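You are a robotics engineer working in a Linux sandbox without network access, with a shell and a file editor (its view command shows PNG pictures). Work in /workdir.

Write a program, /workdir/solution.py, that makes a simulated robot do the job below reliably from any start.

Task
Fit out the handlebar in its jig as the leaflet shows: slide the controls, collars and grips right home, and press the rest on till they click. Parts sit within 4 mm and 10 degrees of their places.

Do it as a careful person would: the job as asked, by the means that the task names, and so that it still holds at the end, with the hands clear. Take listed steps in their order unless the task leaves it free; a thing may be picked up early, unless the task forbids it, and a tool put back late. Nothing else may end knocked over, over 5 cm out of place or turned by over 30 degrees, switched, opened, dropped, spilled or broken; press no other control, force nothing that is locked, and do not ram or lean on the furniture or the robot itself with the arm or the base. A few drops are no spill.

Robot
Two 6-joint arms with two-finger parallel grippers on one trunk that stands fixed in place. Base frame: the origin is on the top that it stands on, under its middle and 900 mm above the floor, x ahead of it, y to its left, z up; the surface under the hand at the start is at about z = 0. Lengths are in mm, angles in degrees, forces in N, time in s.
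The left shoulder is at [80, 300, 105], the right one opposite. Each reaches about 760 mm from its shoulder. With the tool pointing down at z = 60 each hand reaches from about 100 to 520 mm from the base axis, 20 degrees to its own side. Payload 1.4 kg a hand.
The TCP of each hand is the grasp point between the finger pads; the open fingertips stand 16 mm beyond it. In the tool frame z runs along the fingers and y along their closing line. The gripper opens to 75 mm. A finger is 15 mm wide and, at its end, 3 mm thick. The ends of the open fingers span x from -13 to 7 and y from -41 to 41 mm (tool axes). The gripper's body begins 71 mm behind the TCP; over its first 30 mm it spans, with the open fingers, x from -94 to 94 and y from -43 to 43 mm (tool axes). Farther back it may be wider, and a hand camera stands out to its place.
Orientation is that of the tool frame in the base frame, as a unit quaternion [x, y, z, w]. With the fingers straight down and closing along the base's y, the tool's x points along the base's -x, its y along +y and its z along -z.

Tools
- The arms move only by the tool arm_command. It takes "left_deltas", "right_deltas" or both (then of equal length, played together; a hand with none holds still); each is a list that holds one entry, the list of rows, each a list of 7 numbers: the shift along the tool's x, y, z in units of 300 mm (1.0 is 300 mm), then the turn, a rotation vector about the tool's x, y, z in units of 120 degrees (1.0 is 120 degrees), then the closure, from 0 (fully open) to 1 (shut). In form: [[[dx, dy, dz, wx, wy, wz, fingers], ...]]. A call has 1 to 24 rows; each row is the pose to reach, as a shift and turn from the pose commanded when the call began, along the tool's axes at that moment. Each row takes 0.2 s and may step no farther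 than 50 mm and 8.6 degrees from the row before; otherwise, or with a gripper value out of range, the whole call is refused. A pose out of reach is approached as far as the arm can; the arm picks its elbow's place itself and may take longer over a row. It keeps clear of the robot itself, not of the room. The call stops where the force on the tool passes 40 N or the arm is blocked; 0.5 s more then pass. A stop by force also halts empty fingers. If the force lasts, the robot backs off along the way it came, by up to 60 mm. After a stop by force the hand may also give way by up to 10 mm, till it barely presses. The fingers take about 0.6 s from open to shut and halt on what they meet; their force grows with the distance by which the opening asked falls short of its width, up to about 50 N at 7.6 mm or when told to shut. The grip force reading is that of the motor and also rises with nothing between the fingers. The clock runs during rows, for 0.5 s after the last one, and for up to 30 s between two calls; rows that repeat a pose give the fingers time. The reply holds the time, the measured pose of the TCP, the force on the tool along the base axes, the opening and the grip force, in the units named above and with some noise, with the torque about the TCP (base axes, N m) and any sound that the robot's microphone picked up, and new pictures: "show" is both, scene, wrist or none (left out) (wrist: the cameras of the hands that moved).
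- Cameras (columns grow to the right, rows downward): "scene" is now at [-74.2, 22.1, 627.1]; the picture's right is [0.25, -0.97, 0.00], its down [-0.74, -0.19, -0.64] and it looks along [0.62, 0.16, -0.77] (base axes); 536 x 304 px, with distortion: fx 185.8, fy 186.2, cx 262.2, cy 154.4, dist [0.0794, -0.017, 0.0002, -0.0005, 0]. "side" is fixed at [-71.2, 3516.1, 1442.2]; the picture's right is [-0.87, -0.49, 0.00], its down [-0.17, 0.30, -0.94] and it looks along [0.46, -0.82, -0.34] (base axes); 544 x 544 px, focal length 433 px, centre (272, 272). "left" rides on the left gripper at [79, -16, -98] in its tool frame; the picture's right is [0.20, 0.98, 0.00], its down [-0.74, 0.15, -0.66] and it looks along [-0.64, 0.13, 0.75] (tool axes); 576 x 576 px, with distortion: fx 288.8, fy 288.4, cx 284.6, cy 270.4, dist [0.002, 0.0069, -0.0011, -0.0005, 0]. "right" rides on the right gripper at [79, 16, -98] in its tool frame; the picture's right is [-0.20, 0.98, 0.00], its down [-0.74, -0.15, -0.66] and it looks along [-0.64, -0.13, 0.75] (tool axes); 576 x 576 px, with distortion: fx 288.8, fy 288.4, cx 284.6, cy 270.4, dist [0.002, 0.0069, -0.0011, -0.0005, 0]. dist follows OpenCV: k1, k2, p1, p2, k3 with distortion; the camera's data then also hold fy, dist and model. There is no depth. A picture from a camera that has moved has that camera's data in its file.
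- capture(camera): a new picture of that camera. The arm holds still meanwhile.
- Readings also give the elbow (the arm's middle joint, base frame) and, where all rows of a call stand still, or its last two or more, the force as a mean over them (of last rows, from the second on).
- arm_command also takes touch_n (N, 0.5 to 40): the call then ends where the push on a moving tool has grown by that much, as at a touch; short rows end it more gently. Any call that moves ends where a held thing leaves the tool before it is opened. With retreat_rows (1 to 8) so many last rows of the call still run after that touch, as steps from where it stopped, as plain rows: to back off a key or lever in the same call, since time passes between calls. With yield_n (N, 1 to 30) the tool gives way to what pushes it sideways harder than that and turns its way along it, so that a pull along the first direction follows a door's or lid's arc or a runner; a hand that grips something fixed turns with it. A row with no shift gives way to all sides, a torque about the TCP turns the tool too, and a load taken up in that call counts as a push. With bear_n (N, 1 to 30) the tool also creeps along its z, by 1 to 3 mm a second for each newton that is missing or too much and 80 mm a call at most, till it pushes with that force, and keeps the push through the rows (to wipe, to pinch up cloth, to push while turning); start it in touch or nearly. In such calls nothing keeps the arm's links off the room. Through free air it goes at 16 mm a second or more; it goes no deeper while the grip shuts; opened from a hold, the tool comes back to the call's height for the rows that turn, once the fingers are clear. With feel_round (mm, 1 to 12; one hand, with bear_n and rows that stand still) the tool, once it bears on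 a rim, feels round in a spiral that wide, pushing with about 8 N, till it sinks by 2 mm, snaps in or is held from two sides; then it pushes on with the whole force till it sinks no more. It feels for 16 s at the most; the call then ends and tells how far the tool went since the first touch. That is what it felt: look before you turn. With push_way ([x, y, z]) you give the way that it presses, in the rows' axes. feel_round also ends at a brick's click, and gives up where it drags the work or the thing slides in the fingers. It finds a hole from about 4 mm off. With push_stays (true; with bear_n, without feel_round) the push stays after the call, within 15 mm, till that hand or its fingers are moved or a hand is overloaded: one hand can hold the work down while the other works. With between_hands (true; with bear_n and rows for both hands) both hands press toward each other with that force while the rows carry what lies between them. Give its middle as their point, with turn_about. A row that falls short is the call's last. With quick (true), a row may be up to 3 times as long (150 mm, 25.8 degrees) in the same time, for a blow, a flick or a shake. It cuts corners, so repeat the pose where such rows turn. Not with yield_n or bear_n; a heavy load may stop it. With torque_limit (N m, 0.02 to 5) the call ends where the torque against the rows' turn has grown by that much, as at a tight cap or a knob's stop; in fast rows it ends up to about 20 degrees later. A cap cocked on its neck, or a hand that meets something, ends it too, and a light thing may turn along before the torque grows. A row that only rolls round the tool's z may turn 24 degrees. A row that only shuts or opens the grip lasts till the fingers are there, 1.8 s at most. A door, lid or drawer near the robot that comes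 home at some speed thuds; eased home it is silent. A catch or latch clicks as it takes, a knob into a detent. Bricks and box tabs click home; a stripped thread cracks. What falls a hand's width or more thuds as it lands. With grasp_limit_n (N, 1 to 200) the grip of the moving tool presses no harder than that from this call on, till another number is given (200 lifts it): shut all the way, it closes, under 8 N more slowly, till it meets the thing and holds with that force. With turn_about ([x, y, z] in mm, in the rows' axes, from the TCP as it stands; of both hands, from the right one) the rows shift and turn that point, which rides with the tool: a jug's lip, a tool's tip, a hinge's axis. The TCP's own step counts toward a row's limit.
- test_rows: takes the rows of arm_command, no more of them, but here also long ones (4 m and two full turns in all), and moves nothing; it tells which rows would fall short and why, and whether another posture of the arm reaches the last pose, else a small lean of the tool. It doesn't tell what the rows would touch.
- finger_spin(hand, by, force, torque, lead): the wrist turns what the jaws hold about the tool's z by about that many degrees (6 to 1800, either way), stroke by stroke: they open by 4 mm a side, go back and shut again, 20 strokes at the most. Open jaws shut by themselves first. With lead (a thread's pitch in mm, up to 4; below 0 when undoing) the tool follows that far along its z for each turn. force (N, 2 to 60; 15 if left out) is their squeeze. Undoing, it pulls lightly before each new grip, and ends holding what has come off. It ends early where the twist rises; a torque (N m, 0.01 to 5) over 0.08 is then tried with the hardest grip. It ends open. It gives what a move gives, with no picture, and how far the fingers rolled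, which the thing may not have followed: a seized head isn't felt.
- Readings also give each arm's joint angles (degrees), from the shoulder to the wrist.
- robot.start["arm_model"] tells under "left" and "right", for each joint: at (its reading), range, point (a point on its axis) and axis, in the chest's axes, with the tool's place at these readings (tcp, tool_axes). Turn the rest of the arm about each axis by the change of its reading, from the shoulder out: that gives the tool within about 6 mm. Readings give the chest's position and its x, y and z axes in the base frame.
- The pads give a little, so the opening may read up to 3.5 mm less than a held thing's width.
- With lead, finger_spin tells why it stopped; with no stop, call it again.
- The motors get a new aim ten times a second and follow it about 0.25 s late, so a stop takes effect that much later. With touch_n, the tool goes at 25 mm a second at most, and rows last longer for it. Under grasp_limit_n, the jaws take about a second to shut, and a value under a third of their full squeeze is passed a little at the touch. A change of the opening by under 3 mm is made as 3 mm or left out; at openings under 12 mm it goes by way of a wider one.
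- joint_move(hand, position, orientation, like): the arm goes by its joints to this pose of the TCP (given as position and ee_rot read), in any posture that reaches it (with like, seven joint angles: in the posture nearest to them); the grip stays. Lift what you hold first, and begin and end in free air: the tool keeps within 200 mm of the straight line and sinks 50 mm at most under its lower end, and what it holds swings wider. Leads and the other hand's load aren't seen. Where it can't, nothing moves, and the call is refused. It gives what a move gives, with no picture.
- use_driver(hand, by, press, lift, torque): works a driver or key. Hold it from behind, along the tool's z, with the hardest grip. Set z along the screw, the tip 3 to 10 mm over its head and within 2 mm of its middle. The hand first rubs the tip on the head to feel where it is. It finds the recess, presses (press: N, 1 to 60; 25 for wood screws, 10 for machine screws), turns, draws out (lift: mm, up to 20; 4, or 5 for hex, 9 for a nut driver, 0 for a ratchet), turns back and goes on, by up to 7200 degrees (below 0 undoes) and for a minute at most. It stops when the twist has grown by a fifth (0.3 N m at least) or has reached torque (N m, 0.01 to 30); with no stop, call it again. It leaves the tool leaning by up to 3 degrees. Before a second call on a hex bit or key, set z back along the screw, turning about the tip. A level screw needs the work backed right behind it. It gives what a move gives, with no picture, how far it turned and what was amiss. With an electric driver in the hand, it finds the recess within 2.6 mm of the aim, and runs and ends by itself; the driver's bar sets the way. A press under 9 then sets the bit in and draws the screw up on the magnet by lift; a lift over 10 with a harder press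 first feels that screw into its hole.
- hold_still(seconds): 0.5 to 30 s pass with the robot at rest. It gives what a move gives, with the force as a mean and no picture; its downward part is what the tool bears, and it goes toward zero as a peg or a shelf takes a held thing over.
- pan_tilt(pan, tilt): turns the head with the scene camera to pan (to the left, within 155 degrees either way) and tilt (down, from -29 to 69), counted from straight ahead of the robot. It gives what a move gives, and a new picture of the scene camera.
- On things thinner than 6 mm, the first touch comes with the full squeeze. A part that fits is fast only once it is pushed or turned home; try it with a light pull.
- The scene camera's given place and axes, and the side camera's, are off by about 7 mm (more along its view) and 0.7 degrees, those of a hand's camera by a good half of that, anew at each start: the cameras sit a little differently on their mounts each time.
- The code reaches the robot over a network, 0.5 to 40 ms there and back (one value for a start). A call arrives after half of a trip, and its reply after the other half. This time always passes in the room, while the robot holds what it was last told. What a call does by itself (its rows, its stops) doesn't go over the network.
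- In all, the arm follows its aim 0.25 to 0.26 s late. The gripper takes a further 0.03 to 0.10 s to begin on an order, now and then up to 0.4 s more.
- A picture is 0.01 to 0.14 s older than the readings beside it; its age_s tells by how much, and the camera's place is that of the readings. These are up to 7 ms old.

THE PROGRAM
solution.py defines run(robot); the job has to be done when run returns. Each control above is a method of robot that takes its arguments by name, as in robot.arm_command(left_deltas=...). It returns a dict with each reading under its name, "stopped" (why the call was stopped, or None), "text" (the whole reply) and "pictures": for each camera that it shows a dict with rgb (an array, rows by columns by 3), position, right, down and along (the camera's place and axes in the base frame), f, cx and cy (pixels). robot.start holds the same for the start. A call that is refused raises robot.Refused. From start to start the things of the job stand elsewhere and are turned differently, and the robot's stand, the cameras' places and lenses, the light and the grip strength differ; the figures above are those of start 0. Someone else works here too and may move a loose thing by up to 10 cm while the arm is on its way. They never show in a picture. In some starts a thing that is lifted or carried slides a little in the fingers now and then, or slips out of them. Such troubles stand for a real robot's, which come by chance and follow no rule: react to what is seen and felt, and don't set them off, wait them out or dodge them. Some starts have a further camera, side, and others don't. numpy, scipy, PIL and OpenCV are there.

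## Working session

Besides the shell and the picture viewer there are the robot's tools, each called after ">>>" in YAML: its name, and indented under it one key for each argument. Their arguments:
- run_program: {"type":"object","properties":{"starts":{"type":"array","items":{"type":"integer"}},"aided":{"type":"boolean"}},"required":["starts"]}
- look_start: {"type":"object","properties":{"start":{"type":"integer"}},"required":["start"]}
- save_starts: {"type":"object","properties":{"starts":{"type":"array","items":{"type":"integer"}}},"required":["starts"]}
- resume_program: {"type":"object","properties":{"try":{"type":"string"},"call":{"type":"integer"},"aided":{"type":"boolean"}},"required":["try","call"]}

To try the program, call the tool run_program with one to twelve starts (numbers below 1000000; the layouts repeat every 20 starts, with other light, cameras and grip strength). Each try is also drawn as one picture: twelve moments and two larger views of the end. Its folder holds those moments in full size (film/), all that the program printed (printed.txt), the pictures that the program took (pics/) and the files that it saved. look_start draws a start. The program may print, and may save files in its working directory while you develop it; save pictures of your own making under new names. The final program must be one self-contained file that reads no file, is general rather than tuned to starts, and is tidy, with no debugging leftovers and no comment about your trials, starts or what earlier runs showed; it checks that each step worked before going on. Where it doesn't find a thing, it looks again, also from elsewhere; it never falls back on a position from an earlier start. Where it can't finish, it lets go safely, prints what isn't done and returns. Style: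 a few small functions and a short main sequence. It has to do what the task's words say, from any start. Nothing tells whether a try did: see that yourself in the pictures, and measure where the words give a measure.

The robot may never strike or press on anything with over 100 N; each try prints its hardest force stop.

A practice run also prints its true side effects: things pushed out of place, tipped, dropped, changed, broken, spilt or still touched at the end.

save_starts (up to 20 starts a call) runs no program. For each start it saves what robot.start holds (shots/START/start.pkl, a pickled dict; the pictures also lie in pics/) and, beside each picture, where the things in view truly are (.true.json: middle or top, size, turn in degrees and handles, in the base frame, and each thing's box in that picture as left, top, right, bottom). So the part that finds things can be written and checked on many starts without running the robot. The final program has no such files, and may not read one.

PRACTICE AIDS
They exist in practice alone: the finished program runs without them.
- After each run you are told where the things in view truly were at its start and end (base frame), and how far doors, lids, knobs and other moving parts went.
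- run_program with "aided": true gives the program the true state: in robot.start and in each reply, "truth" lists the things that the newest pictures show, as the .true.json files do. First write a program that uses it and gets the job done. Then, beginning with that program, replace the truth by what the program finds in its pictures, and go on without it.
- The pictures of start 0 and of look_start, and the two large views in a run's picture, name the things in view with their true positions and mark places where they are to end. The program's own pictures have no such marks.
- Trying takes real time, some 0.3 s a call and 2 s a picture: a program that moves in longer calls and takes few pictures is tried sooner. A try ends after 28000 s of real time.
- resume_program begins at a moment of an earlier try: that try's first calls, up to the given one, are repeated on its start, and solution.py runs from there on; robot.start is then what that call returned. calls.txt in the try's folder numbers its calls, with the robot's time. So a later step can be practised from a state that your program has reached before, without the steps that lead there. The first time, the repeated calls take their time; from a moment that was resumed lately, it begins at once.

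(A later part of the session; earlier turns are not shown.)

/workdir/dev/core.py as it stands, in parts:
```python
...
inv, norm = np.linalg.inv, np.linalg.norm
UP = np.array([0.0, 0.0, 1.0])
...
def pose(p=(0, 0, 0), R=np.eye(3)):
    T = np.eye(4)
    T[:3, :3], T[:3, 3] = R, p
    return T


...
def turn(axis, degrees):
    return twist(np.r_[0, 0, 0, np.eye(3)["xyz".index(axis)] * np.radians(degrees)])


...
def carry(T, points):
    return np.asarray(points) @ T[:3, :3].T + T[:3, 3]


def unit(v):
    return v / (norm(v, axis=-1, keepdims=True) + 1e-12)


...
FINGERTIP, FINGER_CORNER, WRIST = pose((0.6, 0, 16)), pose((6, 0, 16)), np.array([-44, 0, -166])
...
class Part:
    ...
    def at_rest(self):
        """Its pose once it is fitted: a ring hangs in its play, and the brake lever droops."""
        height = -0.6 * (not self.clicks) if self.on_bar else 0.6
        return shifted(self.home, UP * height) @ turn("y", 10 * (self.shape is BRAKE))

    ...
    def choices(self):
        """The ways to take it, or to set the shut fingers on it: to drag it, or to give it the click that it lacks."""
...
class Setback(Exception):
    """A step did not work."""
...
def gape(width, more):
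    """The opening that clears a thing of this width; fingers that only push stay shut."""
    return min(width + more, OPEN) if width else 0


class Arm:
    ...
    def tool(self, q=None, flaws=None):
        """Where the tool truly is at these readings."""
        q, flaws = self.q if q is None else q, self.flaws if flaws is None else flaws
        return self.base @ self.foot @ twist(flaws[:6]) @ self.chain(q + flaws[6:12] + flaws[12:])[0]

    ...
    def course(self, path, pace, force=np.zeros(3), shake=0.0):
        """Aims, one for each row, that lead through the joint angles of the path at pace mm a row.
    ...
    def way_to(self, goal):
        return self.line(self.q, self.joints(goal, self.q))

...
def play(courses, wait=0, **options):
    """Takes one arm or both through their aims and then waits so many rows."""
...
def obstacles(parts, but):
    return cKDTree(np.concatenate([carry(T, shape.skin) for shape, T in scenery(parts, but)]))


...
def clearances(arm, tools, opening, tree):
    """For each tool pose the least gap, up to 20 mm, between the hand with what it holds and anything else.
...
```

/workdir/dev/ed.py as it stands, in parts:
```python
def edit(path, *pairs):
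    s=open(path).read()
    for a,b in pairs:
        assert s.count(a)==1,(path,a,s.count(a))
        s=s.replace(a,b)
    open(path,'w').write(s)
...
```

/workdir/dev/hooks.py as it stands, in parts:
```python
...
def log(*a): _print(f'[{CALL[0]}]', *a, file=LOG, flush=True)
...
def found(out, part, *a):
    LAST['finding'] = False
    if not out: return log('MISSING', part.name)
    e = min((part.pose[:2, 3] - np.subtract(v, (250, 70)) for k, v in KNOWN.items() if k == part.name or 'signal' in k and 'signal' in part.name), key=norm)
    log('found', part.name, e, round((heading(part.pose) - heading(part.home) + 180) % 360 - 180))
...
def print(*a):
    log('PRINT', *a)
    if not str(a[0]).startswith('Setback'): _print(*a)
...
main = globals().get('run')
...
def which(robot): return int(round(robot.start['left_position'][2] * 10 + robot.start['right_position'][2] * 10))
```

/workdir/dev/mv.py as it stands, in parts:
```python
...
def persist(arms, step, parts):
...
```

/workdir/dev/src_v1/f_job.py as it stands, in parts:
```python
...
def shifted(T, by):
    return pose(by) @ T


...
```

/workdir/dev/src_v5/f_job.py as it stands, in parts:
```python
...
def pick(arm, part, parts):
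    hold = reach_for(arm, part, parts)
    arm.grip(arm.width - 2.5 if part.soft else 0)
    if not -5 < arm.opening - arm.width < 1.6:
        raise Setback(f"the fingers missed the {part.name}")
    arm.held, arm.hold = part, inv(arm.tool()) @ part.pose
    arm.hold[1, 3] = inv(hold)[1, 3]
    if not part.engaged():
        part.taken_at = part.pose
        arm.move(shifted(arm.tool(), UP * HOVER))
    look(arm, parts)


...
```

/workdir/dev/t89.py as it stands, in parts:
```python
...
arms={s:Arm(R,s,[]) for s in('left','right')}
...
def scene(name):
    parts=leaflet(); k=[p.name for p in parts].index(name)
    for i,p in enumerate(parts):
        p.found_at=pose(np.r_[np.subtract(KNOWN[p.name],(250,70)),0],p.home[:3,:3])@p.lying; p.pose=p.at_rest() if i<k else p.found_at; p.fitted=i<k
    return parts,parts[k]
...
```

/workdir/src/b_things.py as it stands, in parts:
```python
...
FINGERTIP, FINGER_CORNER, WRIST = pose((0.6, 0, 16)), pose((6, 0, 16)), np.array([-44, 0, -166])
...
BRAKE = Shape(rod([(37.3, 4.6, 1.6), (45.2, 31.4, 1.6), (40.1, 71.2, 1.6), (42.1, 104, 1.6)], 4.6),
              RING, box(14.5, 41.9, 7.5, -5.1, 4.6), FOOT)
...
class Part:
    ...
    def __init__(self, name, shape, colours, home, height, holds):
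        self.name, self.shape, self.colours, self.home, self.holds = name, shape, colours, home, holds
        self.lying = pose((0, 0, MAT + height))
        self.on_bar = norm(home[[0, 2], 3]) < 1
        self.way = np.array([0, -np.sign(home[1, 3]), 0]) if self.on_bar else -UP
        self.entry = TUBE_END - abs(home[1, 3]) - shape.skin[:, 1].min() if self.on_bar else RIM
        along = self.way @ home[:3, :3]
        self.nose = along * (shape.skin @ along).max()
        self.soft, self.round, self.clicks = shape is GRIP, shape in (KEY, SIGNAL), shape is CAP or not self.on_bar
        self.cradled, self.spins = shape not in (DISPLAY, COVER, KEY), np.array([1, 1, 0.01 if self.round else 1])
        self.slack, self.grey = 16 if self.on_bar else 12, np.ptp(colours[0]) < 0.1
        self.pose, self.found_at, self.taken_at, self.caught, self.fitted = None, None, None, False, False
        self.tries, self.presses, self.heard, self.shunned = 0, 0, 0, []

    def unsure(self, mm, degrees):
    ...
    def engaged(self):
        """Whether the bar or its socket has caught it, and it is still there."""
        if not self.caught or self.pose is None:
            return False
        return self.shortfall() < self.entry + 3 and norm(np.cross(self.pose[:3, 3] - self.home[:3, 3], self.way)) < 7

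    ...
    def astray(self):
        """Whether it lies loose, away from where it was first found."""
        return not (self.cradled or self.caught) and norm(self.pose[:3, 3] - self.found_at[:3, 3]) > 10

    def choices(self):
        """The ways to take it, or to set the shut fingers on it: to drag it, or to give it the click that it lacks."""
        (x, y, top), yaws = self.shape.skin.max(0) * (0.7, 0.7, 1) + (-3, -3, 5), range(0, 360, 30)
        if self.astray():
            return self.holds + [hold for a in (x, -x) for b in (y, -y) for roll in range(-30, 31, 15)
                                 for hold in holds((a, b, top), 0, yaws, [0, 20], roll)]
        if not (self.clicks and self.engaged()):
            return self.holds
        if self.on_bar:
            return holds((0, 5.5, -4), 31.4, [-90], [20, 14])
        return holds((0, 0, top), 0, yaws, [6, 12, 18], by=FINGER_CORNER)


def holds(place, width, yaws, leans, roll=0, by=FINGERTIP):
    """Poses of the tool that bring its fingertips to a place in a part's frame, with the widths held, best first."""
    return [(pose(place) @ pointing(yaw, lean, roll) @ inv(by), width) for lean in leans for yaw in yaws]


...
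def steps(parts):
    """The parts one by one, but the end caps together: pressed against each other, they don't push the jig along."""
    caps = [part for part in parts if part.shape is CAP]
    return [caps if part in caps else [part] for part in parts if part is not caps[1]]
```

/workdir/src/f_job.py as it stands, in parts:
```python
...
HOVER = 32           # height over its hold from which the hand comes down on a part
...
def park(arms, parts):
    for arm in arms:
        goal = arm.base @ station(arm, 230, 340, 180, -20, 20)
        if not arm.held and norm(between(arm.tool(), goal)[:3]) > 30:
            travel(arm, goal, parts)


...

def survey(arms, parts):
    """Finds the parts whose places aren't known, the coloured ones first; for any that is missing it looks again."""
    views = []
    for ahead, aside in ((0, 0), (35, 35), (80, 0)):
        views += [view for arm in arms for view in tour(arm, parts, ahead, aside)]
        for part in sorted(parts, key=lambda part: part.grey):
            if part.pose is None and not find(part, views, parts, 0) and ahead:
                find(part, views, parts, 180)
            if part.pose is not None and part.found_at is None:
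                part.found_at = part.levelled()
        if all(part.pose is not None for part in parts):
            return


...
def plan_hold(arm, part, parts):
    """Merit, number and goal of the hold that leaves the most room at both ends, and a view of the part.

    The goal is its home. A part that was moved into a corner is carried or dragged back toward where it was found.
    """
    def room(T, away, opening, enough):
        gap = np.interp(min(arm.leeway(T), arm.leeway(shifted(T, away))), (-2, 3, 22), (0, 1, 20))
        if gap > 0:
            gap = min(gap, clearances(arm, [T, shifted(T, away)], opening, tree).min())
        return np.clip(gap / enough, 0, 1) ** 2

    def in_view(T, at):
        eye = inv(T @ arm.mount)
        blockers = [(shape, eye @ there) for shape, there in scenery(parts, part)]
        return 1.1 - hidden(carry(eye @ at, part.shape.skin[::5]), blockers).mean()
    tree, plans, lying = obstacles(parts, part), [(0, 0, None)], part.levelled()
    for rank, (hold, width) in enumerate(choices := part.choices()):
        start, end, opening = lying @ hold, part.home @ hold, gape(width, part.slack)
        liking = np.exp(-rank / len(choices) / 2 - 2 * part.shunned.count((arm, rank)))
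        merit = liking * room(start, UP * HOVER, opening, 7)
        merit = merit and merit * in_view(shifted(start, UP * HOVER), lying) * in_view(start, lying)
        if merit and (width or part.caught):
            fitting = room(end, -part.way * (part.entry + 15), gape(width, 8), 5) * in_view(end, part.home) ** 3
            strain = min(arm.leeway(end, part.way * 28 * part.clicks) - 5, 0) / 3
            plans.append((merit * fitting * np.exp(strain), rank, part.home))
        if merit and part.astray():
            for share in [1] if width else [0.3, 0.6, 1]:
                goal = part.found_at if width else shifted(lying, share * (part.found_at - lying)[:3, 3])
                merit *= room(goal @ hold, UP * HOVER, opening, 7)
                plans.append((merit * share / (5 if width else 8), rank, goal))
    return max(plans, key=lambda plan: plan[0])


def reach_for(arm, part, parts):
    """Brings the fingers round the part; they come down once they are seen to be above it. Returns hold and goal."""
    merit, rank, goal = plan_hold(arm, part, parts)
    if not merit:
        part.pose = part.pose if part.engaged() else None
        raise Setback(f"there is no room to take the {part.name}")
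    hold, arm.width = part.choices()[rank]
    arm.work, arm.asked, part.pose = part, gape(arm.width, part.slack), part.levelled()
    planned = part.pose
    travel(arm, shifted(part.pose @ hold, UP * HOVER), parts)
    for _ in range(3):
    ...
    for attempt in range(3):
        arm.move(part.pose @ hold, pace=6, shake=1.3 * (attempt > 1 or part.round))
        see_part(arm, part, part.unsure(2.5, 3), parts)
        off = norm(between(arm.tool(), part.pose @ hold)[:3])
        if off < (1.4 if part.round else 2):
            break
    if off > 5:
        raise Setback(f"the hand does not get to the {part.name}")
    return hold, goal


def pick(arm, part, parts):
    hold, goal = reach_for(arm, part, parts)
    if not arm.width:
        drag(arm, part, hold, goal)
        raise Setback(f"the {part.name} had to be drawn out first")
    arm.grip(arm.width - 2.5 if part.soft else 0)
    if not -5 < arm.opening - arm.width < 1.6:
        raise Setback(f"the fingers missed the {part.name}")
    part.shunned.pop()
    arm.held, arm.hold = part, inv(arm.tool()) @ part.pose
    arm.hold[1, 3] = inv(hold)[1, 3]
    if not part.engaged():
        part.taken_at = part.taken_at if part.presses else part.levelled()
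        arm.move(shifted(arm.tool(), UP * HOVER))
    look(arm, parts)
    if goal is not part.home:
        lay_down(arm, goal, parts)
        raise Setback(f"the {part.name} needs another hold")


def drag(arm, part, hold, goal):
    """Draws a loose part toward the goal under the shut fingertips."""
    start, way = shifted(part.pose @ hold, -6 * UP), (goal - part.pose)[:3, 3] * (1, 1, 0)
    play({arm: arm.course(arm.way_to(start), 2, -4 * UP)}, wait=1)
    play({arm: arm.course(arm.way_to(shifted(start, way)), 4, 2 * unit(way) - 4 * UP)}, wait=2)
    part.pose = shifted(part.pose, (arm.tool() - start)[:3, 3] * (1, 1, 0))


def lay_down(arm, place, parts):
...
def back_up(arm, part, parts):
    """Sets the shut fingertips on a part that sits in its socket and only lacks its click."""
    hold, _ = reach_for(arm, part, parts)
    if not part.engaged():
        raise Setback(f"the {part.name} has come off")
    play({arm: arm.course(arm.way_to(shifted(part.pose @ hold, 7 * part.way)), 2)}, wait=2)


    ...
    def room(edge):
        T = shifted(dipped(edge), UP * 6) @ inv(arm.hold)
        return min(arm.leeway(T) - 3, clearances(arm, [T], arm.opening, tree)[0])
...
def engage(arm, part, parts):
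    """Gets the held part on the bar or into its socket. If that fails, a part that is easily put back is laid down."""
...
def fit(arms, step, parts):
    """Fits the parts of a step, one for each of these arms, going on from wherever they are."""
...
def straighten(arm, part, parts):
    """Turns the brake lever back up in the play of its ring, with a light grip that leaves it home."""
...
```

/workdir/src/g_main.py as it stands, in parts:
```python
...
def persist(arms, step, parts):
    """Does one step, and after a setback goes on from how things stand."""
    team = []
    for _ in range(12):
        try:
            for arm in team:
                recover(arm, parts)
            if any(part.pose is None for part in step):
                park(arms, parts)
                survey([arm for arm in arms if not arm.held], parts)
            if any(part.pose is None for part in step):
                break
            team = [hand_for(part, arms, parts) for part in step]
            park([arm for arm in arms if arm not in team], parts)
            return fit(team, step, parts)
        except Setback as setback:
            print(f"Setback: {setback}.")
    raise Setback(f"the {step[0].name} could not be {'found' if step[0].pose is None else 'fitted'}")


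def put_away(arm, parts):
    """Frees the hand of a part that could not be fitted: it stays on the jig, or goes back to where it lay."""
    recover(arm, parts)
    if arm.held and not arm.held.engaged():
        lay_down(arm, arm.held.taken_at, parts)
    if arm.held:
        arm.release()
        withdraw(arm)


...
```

```bash
cd /workdir; export OMP_NUM_THREADS=1 OPENBLAS_NUM_THREADS=1; cat > /tmp/e.py <<'E'
exec(open('/workdir/dev/ed.py').read())
edit('/workdir/src/b_things.py',
('''        self.pose, self.found_at, self.taken_at, self.caught, self.fitted = None, None, None, False, False
        self.tries, self.presses, self.heard, self.shunned = 0, 0, 0, []
''','''        self.pose, self.found_at, self.taken_at, self.goal = None, None, None, home
        self.due, self.caught, self.fitted = False, False, False
        self.tries, self.presses, self.heard, self.shunned = 0, 0, 0, []
'''),
('''        return not (self.cradled or self.caught) and norm(self.pose[:3, 3] - self.found_at[:3, 3]) > 10
''','''        loose = self.pose is not None and not (self.cradled or self.caught)
        return loose and norm(self.pose[:3, 3] - self.found_at[:3, 3]) > 10
'''),
('''        """The ways to take it, or to set the shut fingers on it: to drag it, or to give it the click that it lacks."""
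        (x, y, top), yaws = self.shape.skin.max(0) * (0.7, 0.7, 1) + (-3, -3, 5), range(0, 360, 30)
        if self.astray():
            return self.holds + [hold for a in (x, -x) for b in (y, -y) for roll in range(-30, 31, 15)
                                 for hold in holds((a, b, top), 0, yaws, [0, 20], roll)]
''','''        """The ways to take it, with makeshift ones if it is astray; or to set the shut fingers on it for its click."""
        (x, y, top), leans = self.shape.skin.max(0), (0, 15, 30, -15, 45)
        if self.astray():
            return self.holds + [hold for roll in (0, 10, -10) for end in (0, 1, -1) for hold in
                                 holds((0, end * (y - 5), 7.5), 2 * x, [-90, 90], leans, roll)
                                 + holds((end * (x - 5), 0, 7.5), 2 * y, [0], leans, roll)]
'''),
('holds((0, 0, top), 0, yaws, [6, 12, 18], by=FINGER_CORNER)','holds((0, 0, top + 5), 0, range(0, 360, 30), [6, 12, 18], by=FINGER_CORNER)'))
edit('/workdir/src/f_job.py',
('''    The goal is its home. A part that was moved into a corner is carried or dragged back toward where it was found.
''','''    The goal is its home; but a part that was moved into a corner first goes back to where it was found.
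'''),
('''        if merit and (width or part.caught):
''','''        if merit and part.due and (part.caught or rank < len(part.holds)):
'''),
('''        if merit and part.astray():
            for share in [1] if width else [0.3, 0.6, 1]:
                goal = part.found_at if width else shifted(lying, share * (part.found_at - lying)[:3, 3])
                merit *= room(goal @ hold, UP * HOVER, opening, 7)
                plans.append((merit * share / (5 if width else 8), rank, goal))
''','''        if merit and (part.astray() or not part.due):
            plans.append((merit * room(part.found_at @ hold, UP * HOVER, opening, 7) / 5, rank, part.found_at))
'''),
('''they come down once they are seen to be above it. Returns hold and goal."""
    merit, rank, goal = plan_hold(arm, part, parts)''','''they come down once they are seen to be above it. Returns the hold."""
    merit, rank, part.goal = plan_hold(arm, part, parts)'''),
('''    return hold, goal
''','''    return hold
'''),
('''    hold, goal = reach_for(arm, part, parts)
    if not arm.width:
        drag(arm, part, hold, goal)
        raise Setback(f"the {part.name} had to be drawn out first")
''','''    hold = reach_for(arm, part, parts)
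'''),
('''    if goal is not part.home:
        lay_down(arm, goal, parts)
        raise Setback(f"the {part.name} needs another hold")


def drag(arm, part, hold, goal):
    """Draws a loose part toward the goal under the shut fingertips."""
    start, way = shifted(part.pose @ hold, -6 * UP), (goal - part.pose)[:3, 3] * (1, 1, 0)
    play({arm: arm.course(arm.way_to(start), 2, -4 * UP)}, wait=1)
    play({arm: arm.course(arm.way_to(shifted(start, way)), 4, 2 * unit(way) - 4 * UP)}, wait=2)
    part.pose = shifted(part.pose, (arm.tool() - start)[:3, 3] * (1, 1, 0))
''',''),
('hold, _ = reach_for(arm, part, parts)','hold = reach_for(arm, part, parts)'),
('[(0, 0, None)]','[(0, 0, part.home)]'),
('''        if not part.engaged():
            engage(arm, part, parts)
    if part.clicks:''','''        if part.goal is not part.home:
            return lay_down(arm, part.goal, parts)
        if not part.engaged():
            engage(arm, part, parts)
    if part.clicks:'''))
edit('/workdir/src/g_main.py',
('''            return fit(team, step, parts)
''','''            fit(team, step, parts)
            if all(part.fitted or not part.due for part in step):
                return
'''),
('''def put_away(arm, parts):''','''def clear_way(arms, lever, parts):
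    """Looks for the loose parts again. One that was moved to where the lever would overhang it is carried back."""
    for part in parts:
        part.pose = part.pose if part.cradled else None
    with suppress(Setback):
        park(arms, parts)
        survey(arms, parts)
    overhang = cKDTree(carry(lever.home, lever.shape.skin)[:, :2])
    for part in parts:
        if part.astray() and overhang.query(part.pose[:2, 3])[0] < 60 and plan_hold(arms[1], part, parts)[0]:
            persist(arms, [part], parts)


def put_away(arm, parts):'''),
('''    try:
        survey(arms, parts)
        for step in steps(parts) * 2:
            if not all(part.fitted for part in step):
                persist(arms, step, parts)
        park(arms[:1], parts)
        straighten(arms[1], next(part for part in parts if part.shape is BRAKE), parts)
''','''    lever = next(part for part in parts if part.shape is BRAKE)
    try:
        survey(arms, parts)
        for step in steps(parts) * 2:
            if lever in step and not lever.due:
                clear_way(arms, lever, parts)
            for part in step:
                part.due = True
            if not all(part.fitted for part in step):
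                persist(arms, step, parts)
        park(arms[:1], parts)
        straighten(arms[1], lever, parts)
'''))
E
python /tmp/e.py; diff dev/src_v8/b_things.py src/b_things.py | head -70; cat mk.sh; cat dev/mv.py
```

```text
47a48,51
> BACKDROP = Shape(box(-33, 33, 33, MAT, -19),             # the jig's post and the leaflet
>                  loft([[(x + 3, LEAFLET[1], z), (x, LEAFLET[1], z), (x, LEAFLET[0], z), (x + 3, LEAFLET[0], z)]
>                        for x, z in ((AHEAD - 4, MAT), (AHEAD + 46, MAT + 250))]))
> 
92,93c96,98
<         self.slack = 16 if self.on_bar else 12
<         self.pose, self.found_at, self.taken_at, self.caught, self.fitted = None, None, None, False, False
---
>         self.slack, self.grey = 16 if self.on_bar else 12, np.ptp(colours[0]) < 0.1
>         self.pose, self.found_at, self.taken_at, self.goal = None, None, None, home
>         self.due, self.caught, self.fitted = False, False, False
130a136,140
>     def astray(self):
>         """Whether it lies loose, away from where it was first found."""
>         loose = self.pose is not None and not (self.cradled or self.caught)
>         return loose and norm(self.pose[:3, 3] - self.found_at[:3, 3]) > 10
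> 
132c142,147
<         """The ways to take it. If it only lacks its click: by its outer end, or with the shut fingers on its top."""
---
>         """The ways to take it, with makeshift ones if it is astray; or to set the shut fingers on it for its click."""
>         (x, y, top), leans = self.shape.skin.max(0), (0, 15, 30, -15, 45)
>         if self.astray():
>             return self.holds + [hold for roll in (0, 10, -10) for end in (0, 1, -1) for hold in
>                                  holds((0, end * (y - 5), 7.5), 2 * x, [-90, 90], leans, roll)
>                                  + holds((end * (x - 5), 0, 7.5), 2 * y, [0], leans, roll)]
137c152
<         return holds((0, 0, self.shape.skin[:, 2].max() + 5), 0, range(0, 360, 30), [6, 12, 18], by=FINGER_CORNER)
---
>         return holds((0, 0, top + 5), 0, range(0, 360, 30), [6, 12, 18], by=FINGER_CORNER)
#!/bin/bash
cd /workdir; cat src/[a-g]_*.py > dev/core.py
if [ -n "$1" ]; then cat dev/core.py dev/hooks.py dev/$1.py > solution.py; else cat src/*.py > solution.py; fi
python -m py_compile solution.py
# full job, but before the display (and before the key) the robot itself drags that part to a bad place and forgets it
_persist = persist
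BAD = {'display': [(79, 75), (62, 72), (71, 108), (95, 85), (58, 125), (143, 93), (50, 105), (70, 150)], 'key': [(50, -164), (28, -204), (152, -244), (35, -224), (45, -185)]}
def persist(arms, step, parts):
    part = step[0]
    if part.name in BAD and not part.tries:
        places = BAD[part.name]; keep = part.found_at, part.holds
        part.found_at, part.holds = pose((*places[NUMBER[0] % len(places)], 0)) @ part.lying, []
        log('PRINT placing', part.name, part.found_at[:2, 3])
        for _ in range(3):
            if part.pose is None or not part.astray(): break
            arm = hand_for(part, arms, parts); park([a for a in arms if a is not arm], parts)
            try: pick(arm, part, parts)
            except Setback as e: log('PRINT placing:', e)
            recover(arm, parts)
        park(arms, parts)
        part.found_at, part.holds = keep; part.pose, part.shunned = part.found_at, []
        log('PRINT placed')
    return _persist(arms, step, parts)
NUMBER = [0]
def experiment(robot):
    NUMBER[0] = which(robot); main(robot)
```

```bash
cd /workdir; export OMP_NUM_THREADS=1 OPENBLAS_NUM_THREADS=1; cat > dev/mv.py <<'E'
# full job, but before clear_way the robot itself carries the display and the key to bad places
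_clear = clear_way
BAD = {'display': [(79, 75), (71, 108), (74, 86), (95, 85), (58, 125), (143, 93), (48, 112), (86, 68), (70, 150)], 'key': [(50, -164), (28, -204), (152, -244), (35, -224), (45, -185), (152, -175), (15, -235)]}
def clear_way(arms, lever, parts):
    for part in parts:
        if part.name in BAD:
            places = BAD[part.name]; keep = part.found_at
            part.found_at = pose((*places[NUMBER[0] % len(places)], 0)) @ part.lying
            log('PRINT placing', part.name, part.found_at[:2, 3])
            if max(plan_hold(a, part, parts)[0] for a in arms) > 0.0005:
                try: persist(arms, [part], parts)
                except Setback as e:
                    log('PRINT placing:', e)
                    for a in arms: put_away(a, parts)
            else: log('PRINT placing: no plan')
            part.found_at, part.shunned = keep, []
            log('PRINT placed')
    return _clear(arms, lever, parts)
NUMBER = [0]
def experiment(robot):
    NUMBER[0] = which(robot); main(robot)
E
./mk.sh mv; cat > dev/t91.py <<'E'
# plan for a moved part: t91.py name nfitted "x,y" ...
import sys,time; A=sys.argv[1:]; sys.argv=['x']; exec(open('/workdir/dev/t89.py').read())
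for xy in A[2:]:
    parts,part=scene(A[0]); n=int(A[1]); x,y=eval(xy); s=xy; t0=time.time()
    for i,p in enumerate(parts): p.fitted=i<n; p.pose=p.at_rest() if i<n else p.found_at
    part.pose=pose((x,y,0))@part.lying; part.due=n>9
    (m,rank,goal),side=max(((plan_hold(a,part,parts),sd) for sd,a in arms.items()),key=lambda p:p[0][0])
    h,w=part.choices()[rank]; T=part.pose@h
    s+=' | %s m%.4f rank %d w%d yaw%d z%s'%(side[0],m,rank,w,np.degrees(np.arctan2(-T[0,1],T[1,1])),np.round(-T[:2,2]*60))+(' home' if goal is part.home else ' tip%s'%((h@FINGERTIP)[:2,3]))
    print(s,'gap',clearances(arms[side],[T,shifted(T,UP*HOVER)],gape(w,12),obstacles(parts,part)),'t%.0f'%(time.time()-t0),flush=True)
E
python dev/t91.py display 3 79,75 71,108 74,86 95,85 58,125 143,93 48,112 86,68 70,150 57,67 72,68 > /tmp/a & (python dev/t91.py display 10 71,108 95,85 58,125 143,93 48,112 70,150; python dev/t91.py key 12 50,-164 28,-204 152,-244 35,-224 45,-185 152,-175 15,-235) > /tmp/b; wait; cat /tmp/a /tmp/b
```

```text
79,75 | l m0.0101 rank 40 w49 yaw90 z[-0. -0.] tip[ 0. 15.] gap [ 6. 11.] t4
71,108 | l m0.0000 rank 0 w49 yaw-90 z[-0. 10.] home gap [-2.  2.] t4
74,86 | l m0.0005 rank 11 w49 yaw90 z[-0. -0.] tip[0. 0.] gap [1. 6.] t4
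95,85 | l m0.1076 rank 6 w49 yaw-90 z[-0. 25.] tip[0. 0.] gap [ 6. 16.] t5
58,125 | l m0.0000 rank 0 w49 yaw-90 z[-0. 10.] home gap [-2.  1.] t4
143,93 | l m0.0031 rank 115 w49 yaw90 z[-10.  -0.] tip[0. 0.] gap [ 3. 11.] t4
48,112 | l m0.0000 rank 0 w49 yaw-90 z[-0. 10.] home gap [-2.  0.] t4
86,68 | l m0.0179 rank 40 w49 yaw90 z[-0. -0.] tip[ 0. 15.] gap [ 8. 12.] t4
70,150 | l m0.0000 rank 0 w49 yaw-90 z[-0. 10.] home gap [-3. 13.] t5
57,67 | l m0.0000 rank 0 w49 yaw-90 z[-0. 10.] home gap [-3.  0.] t4
72,68 | l m0.0000 rank 0 w49 yaw-90 z[-0. 10.] home gap [-3.  0.] t4
71,108 | l m0.0166 rank 22 w39 yaw0 z[-0. -0.] home gap [ 3. 16.] t4
95,85 | l m0.0036 rank 2 w49 yaw-90 z[-0. 16.] home gap [0. 6.] t4
58,125 | l m0.0143 rank 22 w39 yaw0 z[-0. -0.] home gap [7. 8.] t4
143,93 | l m0.0030 rank 130 w49 yaw90 z[-10.  -0.] tip[ 0. 15.] gap [ 3. 11.] t3
48,112 | l m0.0001 rank 12 w39 yaw0 z[-10.  -0.] home gap [0. 1.] t4
70,150 | l m0.0743 rank 22 w39 yaw0 z[-0. -0.] home gap [11. 15.] t4
50,-164 | l m0.0504 rank 8 w13 yaw0 z[-10.  -0.] home gap [11. 20.] t5
28,-204 | r m0.0003 rank 122 w13 yaw90 z[  7. -42.] tip[0. 0.] gap [1. 1.] t4
152,-244 | r m0.1628 rank 161 w13 yaw90 z[-10. -16.] tip[0. 0.] gap [ 7. 14.] t4
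35,-224 | r m0.2017 rank 74 w13 yaw-90 z[  0. -16.] tip[0. 0.] gap [ 8. 10.] t4
45,-185 | l m0.0150 rank 8 w13 yaw0 z[-10.  -0.] home gap [ 6. 16.] t4
152,-175 | r m0.1628 rank 161 w13 yaw90 z[-10. -16.] tip[0. 0.] gap [ 7. 14.] t4
15,-235 | r m0.2017 rank 74 w13 yaw-90 z[  0. -16.] tip[0. 0.] gap [ 8. 19.] t4
```

```bash
cd /workdir; export OMP_NUM_THREADS=1 OPENBLAS_NUM_THREADS=1; cat > /tmp/e.py <<'E'
exec(open('/workdir/dev/ed.py').read())
edit('/workdir/src/f_job.py',
('''            plans.append((merit * room(part.found_at @ hold, UP * HOVER, opening, 7) / 5, rank, part.found_at))
''','''            for goal in [part.found_at @ turn("z", yaw) for yaw in (0, 45, -45, 90, -90)]:
                plans.append((merit * room(goal @ hold, UP * HOVER, opening, 4) / 5, rank, goal))
'''))
edit('/workdir/src/b_things.py',('end * (y - 5), 7.5)','end * (y - 5), 8)'),('0, 7.5), 2 * y','0, 8), 2 * y'))
E
python /tmp/e.py; ./mk.sh mv; sed -i "s/' tip%s'%((h@FINGERTIP)\[:2,3\])/' tip%s turn %d'%((h@FINGERTIP)[:2,3],heading(goal))/" dev/t91.py
python dev/t91.py display 3 79,75 71,108 74,86 95,85 58,125 143,93 48,112 86,68 70,150 57,67 72,68 > /tmp/a & (python dev/t91.py display 10 71,108 95,85 58,125 143,93 48,112 70,150; python dev/t91.py key 12 50,-164 28,-204 152,-244 35,-224 45,-185 152,-175 15,-235) > /tmp/b; wait; cat /tmp/a /tmp/b
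```

```text
79,75 | l m0.0345 rank 40 w49 yaw90 z[-0. -0.] tip[ 0. 15.] turn 0 gap [ 6. 11.] t5
71,108 | l m0.0337 rank 124 w39 yaw0 z[-0. 10.] tip[0. 0.] turn 90 gap [ 4. 20.] t5
74,86 | l m0.0016 rank 11 w49 yaw90 z[-0. -0.] tip[0. 0.] turn 0 gap [1. 6.] t5
95,85 | l m0.2291 rank 8 w49 yaw-90 z[-0. 30.] tip[0. 0.] turn 0 gap [10. 19.] t6
58,125 | l m0.0617 rank 49 w39 yaw0 z[-0. -0.] tip[20.  0.] turn 90 gap [ 8. 16.] t5
143,93 | l m0.0195 rank 115 w49 yaw90 z[-10.  -0.] tip[0. 0.] turn 0 gap [ 3. 12.] t4
48,112 | l m0.0151 rank 12 w39 yaw0 z[-10.  -0.] tip[0. 0.] turn 90 gap [ 3. 10.] t4
86,68 | l m0.0588 rank 40 w49 yaw90 z[-0. -0.] tip[ 0. 15.] turn 0 gap [ 8. 12.] t5
70,150 | l m0.1620 rank 18 w39 yaw0 z[-25.  -0.] tip[0. 0.] turn -90 gap [10. 20.] t6
57,67 | l m0.0000 rank 139 w39 yaw0 z[-0. 10.] tip[20.  0.] turn 90 gap [0. 0.] t4
72,68 | l m0.0000 rank 34 w39 yaw0 z[-0. -0.] tip[0. 0.] turn 90 gap [1. 0.] t4
71,108 | l m0.0166 rank 22 w39 yaw0 z[-0. -0.] home gap [ 3. 16.] t4
95,85 | l m0.0036 rank 2 w49 yaw-90 z[-0. 16.] home gap [0. 6.] t4
58,125 | l m0.0231 rank 49 w39 yaw0 z[-0. -0.] tip[20.  0.] turn 90 gap [ 8. 16.] t4
143,93 | l m0.0155 rank 130 w49 yaw90 z[-10.  -0.] tip[ 0. 15.] turn 0 gap [ 3. 12.] t4
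48,112 | l m0.0019 rank 139 w39 yaw0 z[-0. 10.] tip[20.  0.] turn 90 gap [ 4. 17.] t4
70,150 | l m0.0743 rank 22 w39 yaw0 z[-0. -0.] home gap [11. 15.] t5
50,-164 | l m0.0504 rank 8 w13 yaw0 z[-10.  -0.] home gap [11. 20.] t7
28,-204 | r m0.0043 rank 138 w13 yaw0 z[ -0. -10.] tip[2. 0.] turn -90 gap [5. 8.] t5
152,-244 | r m0.1832 rank 113 w13 yaw-90 z[-10.   0.] tip[0. 0.] turn 0 gap [ 7. 16.] t5
35,-224 | r m0.2017 rank 74 w13 yaw-90 z[  0. -16.] tip[0. 0.] turn 0 gap [ 8. 10.] t5
45,-185 | l m0.0150 rank 8 w13 yaw0 z[-10.  -0.] home gap [ 6. 16.] t5
152,-175 | r m0.1636 rank 159 w13 yaw90 z[-10.  -0.] tip[0. 0.] turn 0 gap [ 7. 16.] t5
15,-235 | r m0.2017 rank 74 w13 yaw-90 z[  0. -16.] tip[0. 0.] turn 0 gap [ 8. 19.] t6
```

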